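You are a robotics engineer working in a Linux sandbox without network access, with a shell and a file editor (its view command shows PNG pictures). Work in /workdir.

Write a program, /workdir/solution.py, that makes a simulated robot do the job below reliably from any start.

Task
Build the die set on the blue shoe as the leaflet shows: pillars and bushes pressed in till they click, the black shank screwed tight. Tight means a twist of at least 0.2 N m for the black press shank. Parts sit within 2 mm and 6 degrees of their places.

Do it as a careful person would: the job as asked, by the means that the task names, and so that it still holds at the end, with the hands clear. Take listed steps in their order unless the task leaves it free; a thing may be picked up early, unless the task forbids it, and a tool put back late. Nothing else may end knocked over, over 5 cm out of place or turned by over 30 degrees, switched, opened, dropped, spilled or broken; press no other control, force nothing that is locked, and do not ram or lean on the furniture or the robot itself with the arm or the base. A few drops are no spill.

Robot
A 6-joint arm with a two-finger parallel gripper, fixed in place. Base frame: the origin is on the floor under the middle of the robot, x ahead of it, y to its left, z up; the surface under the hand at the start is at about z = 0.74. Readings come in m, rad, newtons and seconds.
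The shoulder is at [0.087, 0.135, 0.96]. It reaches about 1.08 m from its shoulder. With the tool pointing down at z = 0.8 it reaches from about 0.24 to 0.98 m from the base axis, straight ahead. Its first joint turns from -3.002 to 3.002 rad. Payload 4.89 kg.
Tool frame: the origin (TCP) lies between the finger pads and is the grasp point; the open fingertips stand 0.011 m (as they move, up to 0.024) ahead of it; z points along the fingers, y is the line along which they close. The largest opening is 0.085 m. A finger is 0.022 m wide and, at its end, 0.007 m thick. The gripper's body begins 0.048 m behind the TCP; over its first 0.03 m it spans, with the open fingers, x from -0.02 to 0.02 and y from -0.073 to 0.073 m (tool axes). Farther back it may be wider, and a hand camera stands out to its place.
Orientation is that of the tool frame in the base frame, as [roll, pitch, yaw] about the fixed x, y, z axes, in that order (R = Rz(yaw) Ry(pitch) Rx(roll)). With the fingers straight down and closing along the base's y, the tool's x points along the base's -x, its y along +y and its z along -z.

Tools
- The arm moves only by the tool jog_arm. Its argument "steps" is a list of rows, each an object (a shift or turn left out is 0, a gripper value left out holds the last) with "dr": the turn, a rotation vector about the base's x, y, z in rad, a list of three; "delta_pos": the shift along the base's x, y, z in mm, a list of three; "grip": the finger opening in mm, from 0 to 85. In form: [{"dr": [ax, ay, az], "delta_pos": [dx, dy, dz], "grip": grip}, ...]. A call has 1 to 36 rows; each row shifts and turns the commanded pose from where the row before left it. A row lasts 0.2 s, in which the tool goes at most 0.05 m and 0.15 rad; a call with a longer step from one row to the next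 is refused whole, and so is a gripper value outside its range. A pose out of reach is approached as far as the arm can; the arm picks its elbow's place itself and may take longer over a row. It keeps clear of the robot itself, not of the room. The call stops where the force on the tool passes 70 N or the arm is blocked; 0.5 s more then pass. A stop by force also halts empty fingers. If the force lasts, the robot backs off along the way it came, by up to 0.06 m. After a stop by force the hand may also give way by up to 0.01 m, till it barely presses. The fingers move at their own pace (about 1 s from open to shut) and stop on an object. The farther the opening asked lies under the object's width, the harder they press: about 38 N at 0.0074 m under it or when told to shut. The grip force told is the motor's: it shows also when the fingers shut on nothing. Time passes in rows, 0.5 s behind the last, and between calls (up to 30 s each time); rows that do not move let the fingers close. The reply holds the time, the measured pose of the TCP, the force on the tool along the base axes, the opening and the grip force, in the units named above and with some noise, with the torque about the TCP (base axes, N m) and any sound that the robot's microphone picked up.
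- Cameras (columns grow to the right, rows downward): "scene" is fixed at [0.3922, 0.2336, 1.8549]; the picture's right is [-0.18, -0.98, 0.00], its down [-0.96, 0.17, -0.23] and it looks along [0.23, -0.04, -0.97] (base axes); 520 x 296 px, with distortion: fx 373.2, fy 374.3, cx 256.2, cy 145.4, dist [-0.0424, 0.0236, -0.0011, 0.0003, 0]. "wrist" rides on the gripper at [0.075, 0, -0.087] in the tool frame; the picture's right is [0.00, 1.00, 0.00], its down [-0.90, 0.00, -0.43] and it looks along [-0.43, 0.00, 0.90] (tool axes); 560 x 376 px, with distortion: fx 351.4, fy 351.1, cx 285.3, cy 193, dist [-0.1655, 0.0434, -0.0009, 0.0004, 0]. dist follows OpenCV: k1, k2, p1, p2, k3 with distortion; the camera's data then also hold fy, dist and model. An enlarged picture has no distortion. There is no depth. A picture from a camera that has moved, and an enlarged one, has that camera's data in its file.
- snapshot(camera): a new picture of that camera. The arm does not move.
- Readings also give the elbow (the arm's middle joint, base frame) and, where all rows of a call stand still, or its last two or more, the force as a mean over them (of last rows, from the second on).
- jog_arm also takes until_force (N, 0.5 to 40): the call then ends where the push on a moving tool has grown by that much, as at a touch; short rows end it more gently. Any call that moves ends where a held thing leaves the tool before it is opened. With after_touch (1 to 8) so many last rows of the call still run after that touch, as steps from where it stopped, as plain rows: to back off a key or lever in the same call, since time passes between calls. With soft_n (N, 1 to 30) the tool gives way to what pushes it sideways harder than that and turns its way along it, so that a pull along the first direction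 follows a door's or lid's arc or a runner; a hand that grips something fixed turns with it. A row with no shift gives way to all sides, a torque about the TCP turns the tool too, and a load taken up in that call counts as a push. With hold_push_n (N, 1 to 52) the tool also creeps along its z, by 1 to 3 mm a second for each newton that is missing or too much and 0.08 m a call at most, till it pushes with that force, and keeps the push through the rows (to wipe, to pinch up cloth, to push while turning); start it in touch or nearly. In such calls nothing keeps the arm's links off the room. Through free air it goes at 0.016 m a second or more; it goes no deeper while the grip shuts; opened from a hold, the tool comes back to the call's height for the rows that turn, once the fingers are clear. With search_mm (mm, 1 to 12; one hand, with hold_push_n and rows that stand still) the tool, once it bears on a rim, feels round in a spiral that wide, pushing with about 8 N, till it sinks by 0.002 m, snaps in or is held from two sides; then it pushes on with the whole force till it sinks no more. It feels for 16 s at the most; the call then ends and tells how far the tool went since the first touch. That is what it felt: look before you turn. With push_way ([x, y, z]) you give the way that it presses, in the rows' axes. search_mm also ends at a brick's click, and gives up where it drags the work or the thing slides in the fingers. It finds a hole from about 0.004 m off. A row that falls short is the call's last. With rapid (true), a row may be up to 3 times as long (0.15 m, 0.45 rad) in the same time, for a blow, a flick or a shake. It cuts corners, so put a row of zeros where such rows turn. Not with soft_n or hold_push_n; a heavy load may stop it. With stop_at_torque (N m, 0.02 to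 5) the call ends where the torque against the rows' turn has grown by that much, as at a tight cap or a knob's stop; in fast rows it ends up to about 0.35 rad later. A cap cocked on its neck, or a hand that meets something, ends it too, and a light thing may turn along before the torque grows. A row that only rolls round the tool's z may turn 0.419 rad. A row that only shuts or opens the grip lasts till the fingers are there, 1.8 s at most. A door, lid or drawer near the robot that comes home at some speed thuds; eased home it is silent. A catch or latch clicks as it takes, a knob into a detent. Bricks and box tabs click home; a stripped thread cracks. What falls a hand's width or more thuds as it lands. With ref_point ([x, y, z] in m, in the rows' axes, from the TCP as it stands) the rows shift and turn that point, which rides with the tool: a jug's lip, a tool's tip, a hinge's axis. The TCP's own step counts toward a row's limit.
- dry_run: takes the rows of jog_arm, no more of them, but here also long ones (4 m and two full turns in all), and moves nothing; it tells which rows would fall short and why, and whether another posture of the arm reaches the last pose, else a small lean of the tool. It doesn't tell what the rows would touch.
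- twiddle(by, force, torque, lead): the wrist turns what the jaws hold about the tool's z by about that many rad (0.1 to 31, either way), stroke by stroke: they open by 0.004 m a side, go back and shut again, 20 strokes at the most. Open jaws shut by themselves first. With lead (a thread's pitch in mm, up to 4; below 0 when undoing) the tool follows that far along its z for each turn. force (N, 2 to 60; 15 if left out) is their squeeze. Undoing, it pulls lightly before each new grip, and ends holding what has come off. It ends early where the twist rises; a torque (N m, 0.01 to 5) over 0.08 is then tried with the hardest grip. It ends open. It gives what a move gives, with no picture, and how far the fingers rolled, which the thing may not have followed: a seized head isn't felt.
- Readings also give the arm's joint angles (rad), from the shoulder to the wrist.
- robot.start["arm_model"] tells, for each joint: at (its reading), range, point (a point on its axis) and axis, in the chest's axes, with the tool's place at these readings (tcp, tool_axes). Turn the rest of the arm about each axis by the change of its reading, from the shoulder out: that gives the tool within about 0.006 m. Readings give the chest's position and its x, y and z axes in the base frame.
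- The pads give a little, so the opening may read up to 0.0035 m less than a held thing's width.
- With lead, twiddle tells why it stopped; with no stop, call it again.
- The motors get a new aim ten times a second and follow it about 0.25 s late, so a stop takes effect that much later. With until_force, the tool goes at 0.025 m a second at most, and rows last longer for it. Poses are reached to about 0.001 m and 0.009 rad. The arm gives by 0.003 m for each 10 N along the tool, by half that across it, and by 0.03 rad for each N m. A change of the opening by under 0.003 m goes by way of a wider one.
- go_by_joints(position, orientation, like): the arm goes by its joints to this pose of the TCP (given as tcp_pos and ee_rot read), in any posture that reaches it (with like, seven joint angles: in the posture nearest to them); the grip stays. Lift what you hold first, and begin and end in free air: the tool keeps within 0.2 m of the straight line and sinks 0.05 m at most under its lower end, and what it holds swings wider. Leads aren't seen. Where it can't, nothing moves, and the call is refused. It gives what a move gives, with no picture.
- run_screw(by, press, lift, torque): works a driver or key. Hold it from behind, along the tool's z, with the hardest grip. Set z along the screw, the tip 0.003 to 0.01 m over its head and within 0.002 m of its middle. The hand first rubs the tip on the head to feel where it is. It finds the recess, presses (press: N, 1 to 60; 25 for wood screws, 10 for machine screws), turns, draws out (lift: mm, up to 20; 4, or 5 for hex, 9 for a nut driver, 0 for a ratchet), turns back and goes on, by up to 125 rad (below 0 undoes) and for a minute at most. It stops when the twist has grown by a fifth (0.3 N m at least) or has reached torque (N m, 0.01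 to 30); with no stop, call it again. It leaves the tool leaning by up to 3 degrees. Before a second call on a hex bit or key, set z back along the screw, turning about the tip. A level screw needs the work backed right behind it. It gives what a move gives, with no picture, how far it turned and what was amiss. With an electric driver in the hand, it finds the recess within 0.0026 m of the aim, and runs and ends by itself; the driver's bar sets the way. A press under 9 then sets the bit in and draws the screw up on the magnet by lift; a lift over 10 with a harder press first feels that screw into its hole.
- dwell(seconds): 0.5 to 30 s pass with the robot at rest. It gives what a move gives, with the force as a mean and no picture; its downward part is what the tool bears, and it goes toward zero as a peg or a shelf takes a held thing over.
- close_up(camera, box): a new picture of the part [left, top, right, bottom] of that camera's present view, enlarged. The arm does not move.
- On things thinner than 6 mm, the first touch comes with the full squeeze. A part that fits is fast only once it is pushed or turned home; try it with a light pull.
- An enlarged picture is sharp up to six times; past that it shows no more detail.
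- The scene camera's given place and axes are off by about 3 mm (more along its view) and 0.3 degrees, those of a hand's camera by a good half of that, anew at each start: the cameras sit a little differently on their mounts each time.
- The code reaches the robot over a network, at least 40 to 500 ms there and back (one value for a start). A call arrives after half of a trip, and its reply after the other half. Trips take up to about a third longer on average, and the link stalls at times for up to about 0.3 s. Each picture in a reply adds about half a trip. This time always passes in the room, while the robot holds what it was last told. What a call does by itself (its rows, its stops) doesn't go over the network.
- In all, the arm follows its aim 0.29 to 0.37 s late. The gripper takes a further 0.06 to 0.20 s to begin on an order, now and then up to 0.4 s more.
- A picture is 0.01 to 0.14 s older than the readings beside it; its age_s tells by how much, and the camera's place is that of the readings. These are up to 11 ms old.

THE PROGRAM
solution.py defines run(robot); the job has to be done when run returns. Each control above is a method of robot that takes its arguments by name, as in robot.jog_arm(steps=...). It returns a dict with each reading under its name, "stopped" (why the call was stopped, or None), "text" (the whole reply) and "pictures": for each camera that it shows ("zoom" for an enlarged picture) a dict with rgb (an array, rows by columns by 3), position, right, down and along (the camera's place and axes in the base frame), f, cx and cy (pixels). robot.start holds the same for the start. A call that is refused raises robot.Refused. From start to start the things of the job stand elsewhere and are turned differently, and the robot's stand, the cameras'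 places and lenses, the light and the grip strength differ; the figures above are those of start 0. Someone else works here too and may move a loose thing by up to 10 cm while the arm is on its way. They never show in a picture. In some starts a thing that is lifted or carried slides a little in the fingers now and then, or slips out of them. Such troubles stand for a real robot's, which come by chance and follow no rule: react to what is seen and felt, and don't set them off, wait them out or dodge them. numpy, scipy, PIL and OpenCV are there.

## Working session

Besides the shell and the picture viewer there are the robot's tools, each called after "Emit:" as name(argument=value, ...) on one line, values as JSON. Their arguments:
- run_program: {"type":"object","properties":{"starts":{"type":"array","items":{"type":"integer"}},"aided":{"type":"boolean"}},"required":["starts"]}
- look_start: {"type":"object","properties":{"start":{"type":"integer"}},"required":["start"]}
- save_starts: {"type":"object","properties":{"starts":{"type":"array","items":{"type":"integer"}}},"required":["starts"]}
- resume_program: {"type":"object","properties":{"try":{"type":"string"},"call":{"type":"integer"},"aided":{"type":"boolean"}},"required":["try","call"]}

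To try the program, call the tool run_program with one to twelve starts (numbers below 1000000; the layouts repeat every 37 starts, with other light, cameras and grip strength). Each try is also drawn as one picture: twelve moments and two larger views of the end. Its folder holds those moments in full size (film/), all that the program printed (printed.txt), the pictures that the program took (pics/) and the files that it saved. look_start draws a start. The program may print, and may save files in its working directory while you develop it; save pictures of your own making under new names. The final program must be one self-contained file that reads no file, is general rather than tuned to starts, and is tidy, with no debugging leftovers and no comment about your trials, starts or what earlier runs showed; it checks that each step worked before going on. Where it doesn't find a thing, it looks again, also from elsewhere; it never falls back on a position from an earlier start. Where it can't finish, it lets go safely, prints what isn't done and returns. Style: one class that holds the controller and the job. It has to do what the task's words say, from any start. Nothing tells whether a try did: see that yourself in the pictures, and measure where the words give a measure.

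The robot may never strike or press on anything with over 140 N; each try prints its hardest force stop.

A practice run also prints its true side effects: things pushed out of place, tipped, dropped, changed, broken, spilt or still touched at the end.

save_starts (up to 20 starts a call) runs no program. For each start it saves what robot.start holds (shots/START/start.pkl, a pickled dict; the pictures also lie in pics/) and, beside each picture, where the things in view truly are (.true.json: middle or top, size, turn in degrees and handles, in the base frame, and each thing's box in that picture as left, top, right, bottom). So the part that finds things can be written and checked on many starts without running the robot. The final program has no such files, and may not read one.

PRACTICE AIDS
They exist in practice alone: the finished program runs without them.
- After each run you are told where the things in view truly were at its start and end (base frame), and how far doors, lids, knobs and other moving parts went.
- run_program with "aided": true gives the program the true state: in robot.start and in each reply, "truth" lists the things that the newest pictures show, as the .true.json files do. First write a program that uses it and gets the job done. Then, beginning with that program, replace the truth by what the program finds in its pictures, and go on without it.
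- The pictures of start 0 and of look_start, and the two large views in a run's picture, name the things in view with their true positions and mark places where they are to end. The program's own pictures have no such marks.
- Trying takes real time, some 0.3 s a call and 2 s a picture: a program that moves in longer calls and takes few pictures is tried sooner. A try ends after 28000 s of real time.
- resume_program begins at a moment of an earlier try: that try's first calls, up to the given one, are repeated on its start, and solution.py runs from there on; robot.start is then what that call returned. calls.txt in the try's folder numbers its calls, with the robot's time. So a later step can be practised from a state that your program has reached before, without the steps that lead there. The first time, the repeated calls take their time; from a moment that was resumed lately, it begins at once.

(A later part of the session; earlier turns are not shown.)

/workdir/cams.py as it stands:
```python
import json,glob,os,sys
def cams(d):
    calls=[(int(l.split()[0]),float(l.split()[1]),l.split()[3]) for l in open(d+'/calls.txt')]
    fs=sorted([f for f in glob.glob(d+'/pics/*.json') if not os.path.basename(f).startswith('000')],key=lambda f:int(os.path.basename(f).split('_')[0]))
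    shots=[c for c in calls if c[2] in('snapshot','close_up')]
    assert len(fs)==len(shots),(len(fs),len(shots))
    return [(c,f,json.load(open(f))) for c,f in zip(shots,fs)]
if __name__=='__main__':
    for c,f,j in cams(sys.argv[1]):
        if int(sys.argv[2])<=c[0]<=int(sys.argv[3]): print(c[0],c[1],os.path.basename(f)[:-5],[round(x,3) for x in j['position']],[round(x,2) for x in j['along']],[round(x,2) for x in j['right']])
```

Emit:
run_program(starts=[67,57,59,61,62,63,65,66,68,69])

```text
start 67: the program ran to its end; ended at 1013 s after 739 calls; force stops 0; side effects: none; picture: runs/051_start67/film.png
truly, at the start (base frame, m): blue die shoe middle [0.735, -0.137, 0.751], turned -35.0 degrees; steel dowel middle [0.943, 0.07, 0.772], turned -85.0 degrees; steel dowel middle [0.948, 0.026, 0.772], turned -85.0 degrees; black die plate middle [0.911, -0.103, 0.747], turned -55.0 degrees; brass stripper plate middle [0.733, 0.241, 0.746], turned 130.0 degrees; aluminium top shoe middle [0.957, -0.28, 0.749], turned -100.0 degrees; round die insert middle [0.698, -0.611, 0.747], turned -159.0 degrees; green die spring middle [0.813, 0.016, 0.765], turned -41.0 degrees; headed punch middle [0.749, -0.389, 0.765], turned 116.0 degrees; round die insert middle [0.778, -0.256, 0.747], turned 79.0 degrees; green die spring middle [0.696, 0.085, 0.765], turned 138.0 degrees; headed punch middle [0.798, -0.51, 0.765], turned -58.0 degrees; guide pillar middle [0.935, 0.162, 0.806], turned -85.0 degrees; guide pillar middle [0.939, 0.116, 0.806], turned -85.0 degrees; bronze guide bush middle [0.975, -0.547, 0.753], turned -82.0 degrees; bronze guide bush middle [0.778, -0.457, 0.753], turned -153.0 degrees
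truly, at the end (base frame, m): blue die shoe middle [0.735, -0.136, 0.751], turned -35.0 degrees; black die plate middle [0.736, -0.137, 0.769], turned -35.0 degrees; brass stripper plate middle [0.736, -0.137, 0.782], turned 145.0 degrees; aluminium top shoe middle [0.735, -0.136, 0.821], turned -35.0 degrees; green die spring middle [0.681, -0.098, 0.787], turned -45.0 degrees; headed punch middle [0.724, -0.128, 0.805], turned 111.0 degrees; green die spring middle [0.79, -0.174, 0.787], turned 133.0 degrees; headed punch middle [0.747, -0.144, 0.805], turned -74.0 degrees; guide pillar middle [0.681, -0.099, 0.8], turned -89.0 degrees; guide pillar middle [0.79, -0.174, 0.8], turned -89.0 degrees; bronze guide bush middle [0.681, -0.099, 0.827], turned -72.0 degrees; bronze guide bush middle [0.79, -0.174, 0.827], turned -99.0 degrees; black press shank middle [0.942, -0.422, 0.758], turned 166.0 degrees
Setback: the die has been moved.
Setback: the die is not where it was seen.
Setback: the shank can neither be gripped nor slid.
Setback: the shank can neither be gripped nor slid.
Setback: the shank can neither be gripped nor slid.
Setback: the shank can neither be gripped nor slid.
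Setback: the shank can neither be gripped nor slid.
Setback: the shank can neither be gripped nor slid.
Setback: the shank can neither be gripped nor slid.
Setback: the shank can neither be gripped nor slid.
Setback: the shank can neither be gripped nor slid.
Setback: the shank can neither be gripped nor slid.
Setback: the shank can neither be gripped nor slid.
Stopped: too many setbacks. Not done: shank

start 57: the program ran to its end; ended at 1133 s after 722 calls; force stops 0; side effects: none; picture: runs/051_start57/film.png
truly, at the start (base frame, m): blue die shoe middle [0.637, 0.05, 0.751], turned -129.0 degrees; black die plate middle [0.851, 0.507, 0.747], turned 90.0 degrees; brass stripper plate middle [0.696, 0.31, 0.746], turned 151.0 degrees; aluminium top shoe middle [0.823, -0.421, 0.749], turned -159.0 degrees; round die insert middle [0.528, -0.401, 0.747], turned 46.0 degrees; green die spring middle [0.639, 0.233, 0.765], turned 0.0 degrees; headed punch middle [0.696, -0.113, 0.765], turned -135.0 degrees; round die insert middle [0.694, -0.335, 0.747], turned -164.0 degrees; green die spring middle [0.773, 0.423, 0.765], turned 113.0 degrees; headed punch middle [0.868, -0.242, 0.765], turned 64.0 degrees; guide pillar middle [0.845, 0.317, 0.806], turned -87.0 degrees; guide pillar middle [0.847, 0.271, 0.806], turned -87.0 degrees; bronze guide bush middle [0.587, -0.238, 0.753], turned -38.0 degrees; bronze guide bush middle [0.829, -0.33, 0.753], turned 24.0 degrees; black press shank middle [0.674, -0.29, 0.766], turned 90.0 degrees; inner ring middle [0.677, -0.535, 0.756], turned -90.0 degrees
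truly, at the end (base frame, m): blue die shoe middle [0.637, 0.05, 0.751], turned -129.0 degrees; black die plate middle [0.637, 0.05, 0.769], turned 51.0 degrees; brass stripper plate middle [0.637, 0.05, 0.782], turned -129.0 degrees; aluminium top shoe middle [0.637, 0.05, 0.821], turned -129.0 degrees; green die spring middle [0.596, -0.001, 0.787], turned 6.0 degrees; guide pillar middle [0.679, 0.101, 0.8], turned -81.0 degrees; guide pillar middle [0.595, -0.001, 0.8], turned -81.0 degrees; bronze guide bush middle [0.595, -0.001, 0.827], turned 12.0 degrees; bronze guide bush middle [0.679, 0.101, 0.827], turned 75.0 degrees; black press shank middle [0.637, 0.05, 0.847], turned 2.0 degrees; inner ring middle [0.677, -0.535, 0.756], turned -90.0 degrees
The die set is built.

start 59: the program ran to its end; ended at 1138 s after 802 calls; force stops 0; side effects: none; picture: runs/051_start59/film.png
truly, at the start (base frame, m): blue die shoe middle [0.904, -0.006, 0.751], turned -115.0 degrees; steel dowel middle [0.883, 0.195, 0.772], turned -89.0 degrees; steel dowel middle [0.884, 0.151, 0.772], turned -89.0 degrees; black die plate middle [0.757, 0.065, 0.747], turned -115.0 degrees; brass stripper plate middle [0.733, 0.176, 0.746], turned -163.0 degrees; aluminium top shoe middle [0.61, -0.098, 0.749], turned 44.0 degrees; round die insert middle [0.802, -0.287, 0.747], turned -2.0 degrees; green die spring middle [0.863, 0.406, 0.765], turned 129.0 degrees; green die spring middle [0.971, 0.16, 0.765], turned 173.0 degrees; guide pillar middle [0.881, 0.287, 0.806], turned -89.0 degrees; guide pillar middle [0.882, 0.241, 0.806], turned -89.0 degrees; bronze guide bush middle [0.951, -0.161, 0.753], turned 133.0 degrees; bronze guide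 bush middle [0.967, -0.22, 0.753], turned -147.0 degrees; black press shank middle [0.782, -0.366, 0.766], turned -8.0 degrees
truly, at the end (base frame, m): blue die shoe middle [0.904, -0.006, 0.751], turned -114.0 degrees; aluminium top shoe middle [0.904, -0.006, 0.821], turned 65.0 degrees; green die spring middle [0.876, -0.066, 0.787], turned 133.0 degrees; green die spring middle [0.932, 0.054, 0.787], turned -167.0 degrees; guide pillar middle [0.931, 0.054, 0.8], turned -83.0 degrees; bronze guide bush middle [0.932, 0.054, 0.827], turned -128.0 degrees; black press shank middle [0.904, -0.006, 0.847], turned -78.0 degrees
Setback: the insert has been moved.
Setback: the insert is not where it was seen.
The die set is built.

start 61: the program ran to its end; ended at 1396 s after 831 calls; force stops 0; side effects: none; picture: runs/051_start61/film.png
truly, at the start (base frame, m): blue die shoe middle [0.673, 0.036, 0.751], turned 6.0 degrees; steel dowel middle [0.828, 0.221, 0.772], turned -90.0 degrees; steel dowel middle [0.828, 0.177, 0.772], turned -90.0 degrees; black die plate middle [0.727, -0.102, 0.747], turned -180.0 degrees; brass stripper plate middle [0.732, 0.179, 0.746], turned -79.0 degrees; aluminium top shoe middle [0.606, -0.234, 0.749], turned 154.0 degrees; round die insert middle [0.522, -0.504, 0.747], turned 125.0 degrees; green die spring middle [0.638, 0.381, 0.765], turned 179.0 degrees; headed punch middle [0.838, 0.095, 0.765], turned -46.0 degrees; round die insert middle [0.689, -0.344, 0.747], turned 70.0 degrees; green die spring middle [0.462, 0.108, 0.765], turned -98.0 degrees; headed punch middle [0.827, 0.059, 0.765], turned 106.0 degrees; guide pillar middle [0.828, 0.313, 0.806], turned -90.0 degrees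; guide pillar middle [0.828, 0.267, 0.806], turned -90.0 degrees; bronze guide bush middle [0.501, -0.339, 0.753], turned 37.0 degrees; bronze guide bush middle [0.839, -0.338, 0.753], turned 64.0 degrees
truly, at the end (base frame, m): blue die shoe middle [0.673, 0.036, 0.751], turned 6.0 degrees; steel dowel middle [0.706, 0.053, 0.772], turned -89.0 degrees; black die plate middle [0.673, 0.036, 0.769], turned -174.0 degrees; brass stripper plate middle [0.674, 0.036, 0.782], turned 6.0 degrees; aluminium top shoe middle [0.673, 0.036, 0.821], turned -175.0 degrees; green die spring middle [0.739, 0.043, 0.787], turned 65.0 degrees; green die spring middle [0.608, 0.03, 0.787], turned -108.0 degrees; guide pillar middle [0.739, 0.043, 0.8], turned -79.0 degrees; guide pillar middle [0.607, 0.029, 0.8], turned -84.0 degrees; bronze guide bush middle [0.739, 0.042, 0.827], turned 89.0 degrees; bronze guide bush middle [0.608, 0.03, 0.827], turned 100.0 degrees; black press shank middle [0.673, 0.036, 0.847], turned 17.0 degrees; drilled beech block middle [0.827, 0.246, 0.754], turned -90.0 degrees
Setback: the bush has slipped out of the fingers.
Setback: the shank has slipped out of the fingers.
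The die set is built.

start 62: the program ran to its end; ended at 1046 s after 738 calls; force stops 0; side effects: none; picture: runs/051_start62/film.png
truly, at the start (base frame, m): blue die shoe middle [0.627, -0.153, 0.751], turned 175.0 degrees; black die plate middle [0.578, 0.041, 0.747], turned -105.0 degrees; brass stripper plate middle [0.593, 0.15, 0.746], turned -178.0 degrees; aluminium top shoe middle [0.591, -0.323, 0.749], turned 154.0 degrees; round die insert middle [0.516, -0.525, 0.747], turned -10.0 degrees; green die spring middle [0.712, 0.188, 0.765], turned 88.0 degrees; headed punch middle [0.777, -0.118, 0.765], turned 14.0 degrees; round die insert middle [0.702, -0.425, 0.747], turned 122.0 degrees; green die spring middle [0.637, 0.262, 0.765], turned 19.0 degrees; headed punch middle [0.841, -0.187, 0.765], turned 30.0 degrees; guide pillar middle [0.774, 0.1, 0.806], turned -102.0 degrees; guide pillar middle [0.765, 0.055, 0.806], turned -102.0 degrees; bronze guide bush middle [0.697, -0.609, 0.753], turned -160.0 degrees; bronze guide bush middle [0.892, -0.551, 0.753], turned 164.0 degrees; black press shank middle [0.844, -0.114, 0.766], turned 33.0 degrees
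truly, at the end (base frame, m): blue die shoe middle [0.627, -0.152, 0.751], turned 175.0 degrees; steel dowel middle [0.592, -0.163, 0.772], turned -106.0 degrees; black die plate middle [0.627, -0.152, 0.769], turned 175.0 degrees; brass stripper plate middle [0.627, -0.153, 0.782], turned 175.0 degrees; aluminium top shoe middle [0.627, -0.152, 0.821], turned 175.0 degrees; green die spring middle [0.562, -0.147, 0.787], turned -97.0 degrees; green die spring middle [0.693, -0.158, 0.787], turned 14.0 degrees; guide pillar middle [0.561, -0.147, 0.8], turned -107.0 degrees; guide pillar middle [0.693, -0.158, 0.8], turned -107.0 degrees; bronze guide bush middle [0.693, -0.159, 0.827], turned -121.0 degrees; bronze guide bush middle [0.561, -0.146, 0.827], turned -141.0 degrees; black press shank middle [0.627, -0.152, 0.847], turned -140.0 degrees
The die set is built.

start 63: the program ran to its end; ended at 1169 s after 716 calls; force stops 0; side effects: none; picture: runs/051_start63/film.png
truly, at the start (base frame, m): blue die shoe middle [0.757, -0.038, 0.751], turned 173.0 degrees; steel dowel middle [0.66, 0.15, 0.772], turned -90.0 degrees; steel dowel middle [0.66, 0.106, 0.772], turned -90.0 degrees; black die plate middle [0.466, 0.131, 0.747], turned 42.0 degrees; brass stripper plate middle [0.759, 0.08, 0.746], turned -10.0 degrees; aluminium top shoe middle [0.502, -0.062, 0.749], turned 63.0 degrees; green die spring middle [0.575, 0.218, 0.765], turned -16.0 degrees; headed punch middle [0.822, -0.172, 0.765], turned 87.0 degrees; green die spring middle [0.656, 0.343, 0.765], turned -171.0 degrees; headed punch middle [0.606, -0.132, 0.765], turned -3.0 degrees; guide pillar middle [0.66, 0.242, 0.806], turned -90.0 degrees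; guide pillar middle [0.66, 0.196, 0.806], turned -90.0 degrees; bronze guide bush middle [0.641, -0.458, 0.753], turned -169.0 degrees; bronze guide bush middle [0.575, -0.361, 0.753], turned -76.0 degrees; black press shank middle [0.652, -0.553, 0.766], turned 91.0 degrees; drilled beech block middle [0.66, 0.174, 0.754], turned -90.0 degrees
truly, at the end (base frame, m): blue die shoe middle [0.757, -0.039, 0.751], turned 173.0 degrees; black die plate middle [0.757, -0.039, 0.769], turned -7.0 degrees; brass stripper plate middle [0.757, -0.038, 0.782], turned -7.0 degrees; aluminium top shoe middle [0.757, -0.039, 0.821], turned -7.0 degrees; green die spring middle [0.822, -0.047, 0.787], turned -23.0 degrees; green die spring middle [0.691, -0.03, 0.787], turned -177.0 degrees; guide pillar middle [0.692, -0.03, 0.8], turned -98.0 degrees; bronze guide bush middle [0.692, -0.03, 0.827], turned -142.0 degrees; black press shank middle [0.757, -0.039, 0.847], turned 84.0 degrees; drilled beech block middle [0.66, 0.174, 0.754], turned -91.0 degrees
The die set is built.

start 65: the program ran to its end; ended at 1174 s after 772 calls; force stops 0; side effects: none; picture: runs/051_start65/film.png
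truly, at the start (base frame, m): blue die shoe middle [0.692, -0.052, 0.751], turned 136.0 degrees; steel dowel middle [0.891, 0.15, 0.772], turned -90.0 degrees; steel dowel middle [0.891, 0.106, 0.772], turned -90.0 degrees; black die plate middle [0.88, 0.358, 0.747], turned -46.0 degrees; brass stripper plate middle [0.73, 0.116, 0.746], turned 83.0 degrees; aluminium top shoe middle [0.74, -0.296, 0.749], turned -92.0 degrees; round die insert middle [0.682, -0.386, 0.747], turned -174.0 degrees; green die spring middle [0.735, 0.22, 0.765], turned -91.0 degrees; headed punch middle [0.893, -0.348, 0.765], turned -147.0 degrees; round die insert middle [0.539, -0.351, 0.747], turned -2.0 degrees; green die spring middle [0.646, 0.258, 0.765], turned -12.0 degrees; headed punch middle [0.906, -0.228, 0.765], turned -147.0 degrees; guide pillar middle [0.891, 0.242, 0.806], turned -90.0 degrees; guide pillar middle [0.891, 0.196, 0.806], turned -90.0 degrees; bronze guide bush middle [0.588, -0.247, 0.753], turned -140.0 degrees; bronze guide bush middle [0.942, -0.42, 0.753], turned -179.0 degrees
truly, at the end (base frame, m): blue die shoe middle [0.692, -0.052, 0.751], turned 136.0 degrees; black die plate middle [0.692, -0.052, 0.769], turned -44.0 degrees; brass stripper plate middle [0.692, -0.052, 0.782], turned 135.0 degrees; aluminium top shoe middle [0.692, -0.052, 0.821], turned -45.0 degrees; green die spring middle [0.645, -0.006, 0.787], turned 90.0 degrees; green die spring middle [0.74, -0.098, 0.787], turned -13.0 degrees; guide pillar middle [0.645, -0.005, 0.8], turned -89.0 degrees; guide pillar middle [0.739, -0.098, 0.8], turned -90.0 degrees; bronze guide bush middle [0.739, -0.098, 0.827], turned -49.0 degrees; bronze guide bush middle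 [0.645, -0.005, 0.827], turned -134.0 degrees; black press shank middle [0.692, -0.052, 0.847], turned 170.0 degrees
The die set is built.

start 66: the program ran to its end; ended at 1261 s after 730 calls; force stops 0; side effects: none; picture: runs/051_start66/film.png
truly, at the start (base frame, m): blue die shoe middle [0.501, 0.143, 0.751], turned 5.0 degrees; steel dowel middle [0.787, 0.156, 0.772], turned -68.0 degrees; steel dowel middle [0.803, 0.115, 0.772], turned -68.0 degrees; black die plate middle [0.63, 0.252, 0.747], turned -166.0 degrees; brass stripper plate middle [0.625, 0.384, 0.746], turned -93.0 degrees; aluminium top shoe middle [0.511, -0.378, 0.749], turned 41.0 degrees; round die insert middle [0.682, 0.081, 0.747], turned 68.0 degrees; green die spring middle [0.634, 0.497, 0.765], turned -79.0 degrees; headed punch middle [0.646, -0.268, 0.765], turned 9.0 degrees; round die insert middle [0.813, -0.263, 0.747], turned -63.0 degrees; green die spring middle [0.796, 0.485, 0.765], turned -88.0 degrees; headed punch middle [0.694, -0.367, 0.765], turned 107.0 degrees; guide pillar middle [0.753, 0.241, 0.806], turned -68.0 degrees; guide pillar middle [0.77, 0.198, 0.806], turned -68.0 degrees; bronze guide bush middle [0.809, -0.017, 0.753], turned -144.0 degrees; bronze guide bush middle [0.484, -0.143, 0.753], turned -121.0 degrees
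truly, at the end (base frame, m): blue die shoe middle [0.5, 0.143, 0.751], turned 5.0 degrees; black die plate middle [0.5, 0.142, 0.769], turned -174.0 degrees; brass stripper plate middle [0.5, 0.142, 0.782], turned -175.0 degrees; aluminium top shoe middle [0.5, 0.143, 0.821], turned 5.0 degrees; green die spring middle [0.435, 0.136, 0.787], turned -134.0 degrees; green die spring middle [0.566, 0.149, 0.787], turned -126.0 degrees; guide pillar middle [0.434, 0.136, 0.8], turned -63.0 degrees; guide pillar middle [0.566, 0.149, 0.8], turned -63.0 degrees; bronze guide bush middle [0.566, 0.149, 0.827], turned -173.0 degrees; bronze guide bush middle [0.434, 0.137, 0.827], turned -161.0 degrees; black press shank middle [0.5, 0.143, 0.847], turned 40.0 degrees; drilled beech block middle [0.779, 0.178, 0.754], turned -68.0 degrees; short beech block middle [0.717, -0.195, 0.754], turned -90.0 degrees
Setback: the bush has been moved.
Setback: the bush is not where it was seen.
The die set is built.

start 68: the program ran to its end; ended at 1324 s after 766 calls; force stops 0; side effects: none; picture: runs/051_start68/film.png
truly, at the start (base frame, m): blue die shoe middle [0.755, -0.034, 0.751], turned -177.0 degrees; black die plate middle [1.01, 0.244, 0.747], turned -48.0 degrees; brass stripper plate middle [0.96, 0.122, 0.746], turned -96.0 degrees; aluminium top shoe middle [0.778, -0.331, 0.749], turned -95.0 degrees; round die insert middle [0.887, -0.552, 0.747], turned -79.0 degrees; green die spring middle [0.671, 0.081, 0.765], turned 147.0 degrees; headed punch middle [0.685, -0.151, 0.765], turned -44.0 degrees; round die insert middle [0.644, -0.111, 0.747], turned -138.0 degrees; headed punch middle [0.878, -0.1, 0.765], turned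 -20.0 degrees; guide pillar middle [0.851, 0.247, 0.806], turned -93.0 degrees; guide pillar middle [0.849, 0.201, 0.806], turned -93.0 degrees; bronze guide bush middle [0.917, -0.13, 0.753], turned -173.0 degrees; bronze guide bush middle [0.808, -0.48, 0.753], turned 54.0 degrees; black press shank middle [0.674, -0.326, 0.766], turned -14.0 degrees
truly, at the end (base frame, m): blue die shoe middle [0.755, -0.034, 0.751], turned -177.0 degrees; steel dowel middle [0.722, -0.049, 0.772], turned -31.0 degrees; black die plate middle [0.756, -0.034, 0.769], turned 3.0 degrees; brass stripper plate middle [0.756, -0.034, 0.782], turned -178.0 degrees; aluminium top shoe middle [0.755, -0.034, 0.821], turned -178.0 degrees; green die spring middle [0.689, -0.037, 0.787], turned -46.0 degrees; green die spring middle [0.821, -0.031, 0.787], turned 109.0 degrees; guide pillar middle [0.821, -0.031, 0.8], turned -90.0 degrees; guide pillar middle [0.689, -0.037, 0.8], turned -90.0 degrees; bronze guide bush middle [0.689, -0.036, 0.827], turned 99.0 degrees; bronze guide bush middle [0.821, -0.031, 0.827], turned -19.0 degrees; black press shank middle [0.755, -0.034, 0.847], turned 48.0 degrees
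The die set is built.

start 69: the program ran to its end; ended at 1130 s after 755 calls; force stops 0; side effects: none; picture: runs/051_start69/film.png
truly, at the start (base frame, m): blue die shoe middle [0.706, -0.065, 0.751], turned -22.0 degrees; steel dowel middle [0.858, 0.12, 0.772], turned -98.0 degrees; steel dowel middle [0.852, 0.076, 0.772], turned -98.0 degrees; black die plate middle [0.978, 0.378, 0.747], turned -101.0 degrees; brass stripper plate middle [0.714, 0.115, 0.746], turned -121.0 degrees; aluminium top shoe middle [0.643, -0.218, 0.749], turned 6.0 degrees; round die insert middle [0.623, -0.412, 0.747], turned 9.0 degrees; green die spring middle [0.672, 0.309, 0.765], turned -86.0 degrees; headed punch middle [0.89, -0.104, 0.765], turned -125.0 degrees; round die insert middle [0.894, -0.346, 0.747], turned 161.0 degrees; green die spring middle [0.898, 0.293, 0.765], turned 178.0 degrees; headed punch middle [0.873, -0.041, 0.765], turned -170.0 degrees; guide pillar middle [0.87, 0.211, 0.806], turned -98.0 degrees; guide pillar middle [0.864, 0.166, 0.806], turned -98.0 degrees; bronze guide bush middle [0.848, -0.511, 0.753], turned -69.0 degrees; bronze guide bush middle [0.786, -0.449, 0.753], turned 110.0 degrees
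truly, at the end (base frame, m): blue die shoe middle [0.706, -0.065, 0.751], turned -22.0 degrees; black die plate middle [0.706, -0.065, 0.769], turned 158.0 degrees; brass stripper plate middle [0.706, -0.065, 0.782], turned 158.0 degrees; aluminium top shoe middle [0.706, -0.065, 0.821], turned -23.0 degrees; green die spring middle [0.767, -0.09, 0.787], turned -84.0 degrees; green die spring middle [0.645, -0.04, 0.787], turned 171.0 degrees; guide pillar middle [0.645, -0.04, 0.8], turned -105.0 degrees; guide pillar middle [0.767, -0.09, 0.8], turned -105.0 degrees; bronze guide bush middle [0.767, -0.091, 0.827], turned -96.0 degrees; bronze guide bush middle [0.645, -0.04, 0.827], turned 86.0 degrees; black press shank middle [0.706, -0.065, 0.847], turned -143.0 degrees; short beech block middle [0.811, -0.279, 0.754], turned -71.0 degrees; drilled beech block middle [0.861, 0.144, 0.754], turned -98.0 degrees
Setback: the spring has been moved.
Setback: the spring is not where it was seen.
The die set is built.
```

```bash
cd /workdir; cmp solution.py old/sol_051_final.py && echo same; python3 cams.py runs/051_start69 0 9999 | awk '{gsub(/[\[\],]/," "); if ($4>0.68 && $5<-0.15 && $5>-0.45) print $1,$2,$3,$4,$5,$6}' | head -40
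```

```text
same
32 40.2 038_wrist 0.724 -0.196 1.108
34 42.5 040_wrist 0.707 -0.351 1.107
46 68.3 056_zoom 0.694 -0.16 0.962
63 107.7 076_zoom 0.758 -0.163 0.981
65 109.3 078_zoom 0.758 -0.164 0.977
66 109.7 080_zoom 0.758 -0.164 0.977
72 118.3 087_zoom 0.757 -0.164 0.938
77 124.6 093_zoom 0.757 -0.164 1.025
258 356.9 292_zoom 0.819 -0.346 0.931
261 360.0 295_zoom 0.82 -0.346 0.874
266 365.3 301_zoom 0.819 -0.345 0.858
268 367.5 303_zoom 0.819 -0.345 0.89
364 499.7 405_wrist 0.709 -0.284 1.091
430 601.1 474_zoom 0.72 -0.412 0.946
433 604.0 477_zoom 0.72 -0.411 0.888
438 609.9 482_zoom 0.721 -0.41 0.867
440 612.1 484_zoom 0.721 -0.409 0.899
633 877.6 684_zoom 0.772 -0.221 0.975
636 880.5 687_zoom 0.772 -0.22 0.916
639 884.9 690_zoom 0.773 -0.22 0.878
641 887.1 692_zoom 0.772 -0.22 0.91
```

View /workdir/runs/051_start69/film.png

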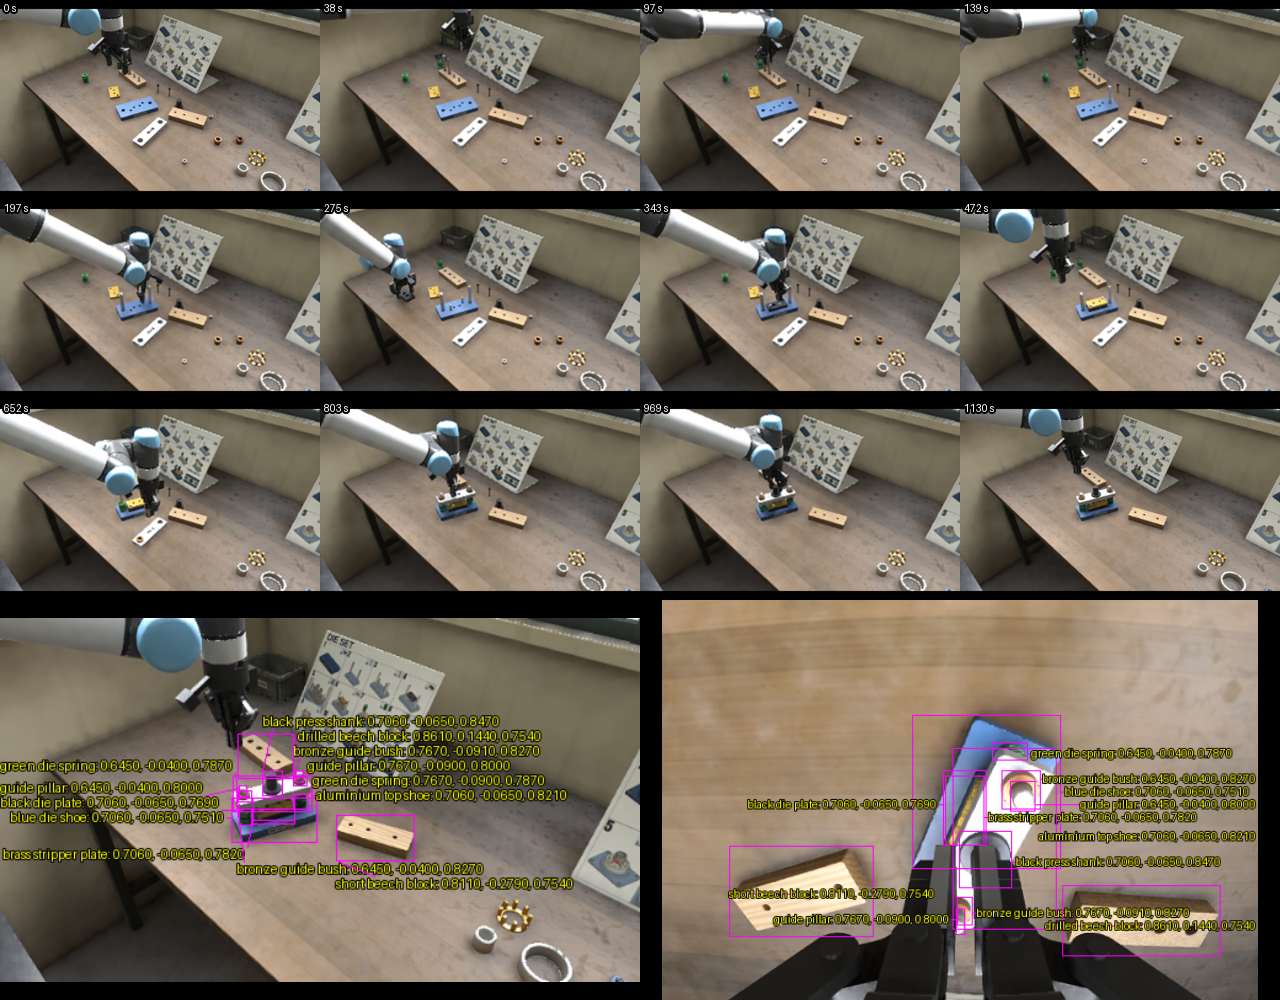

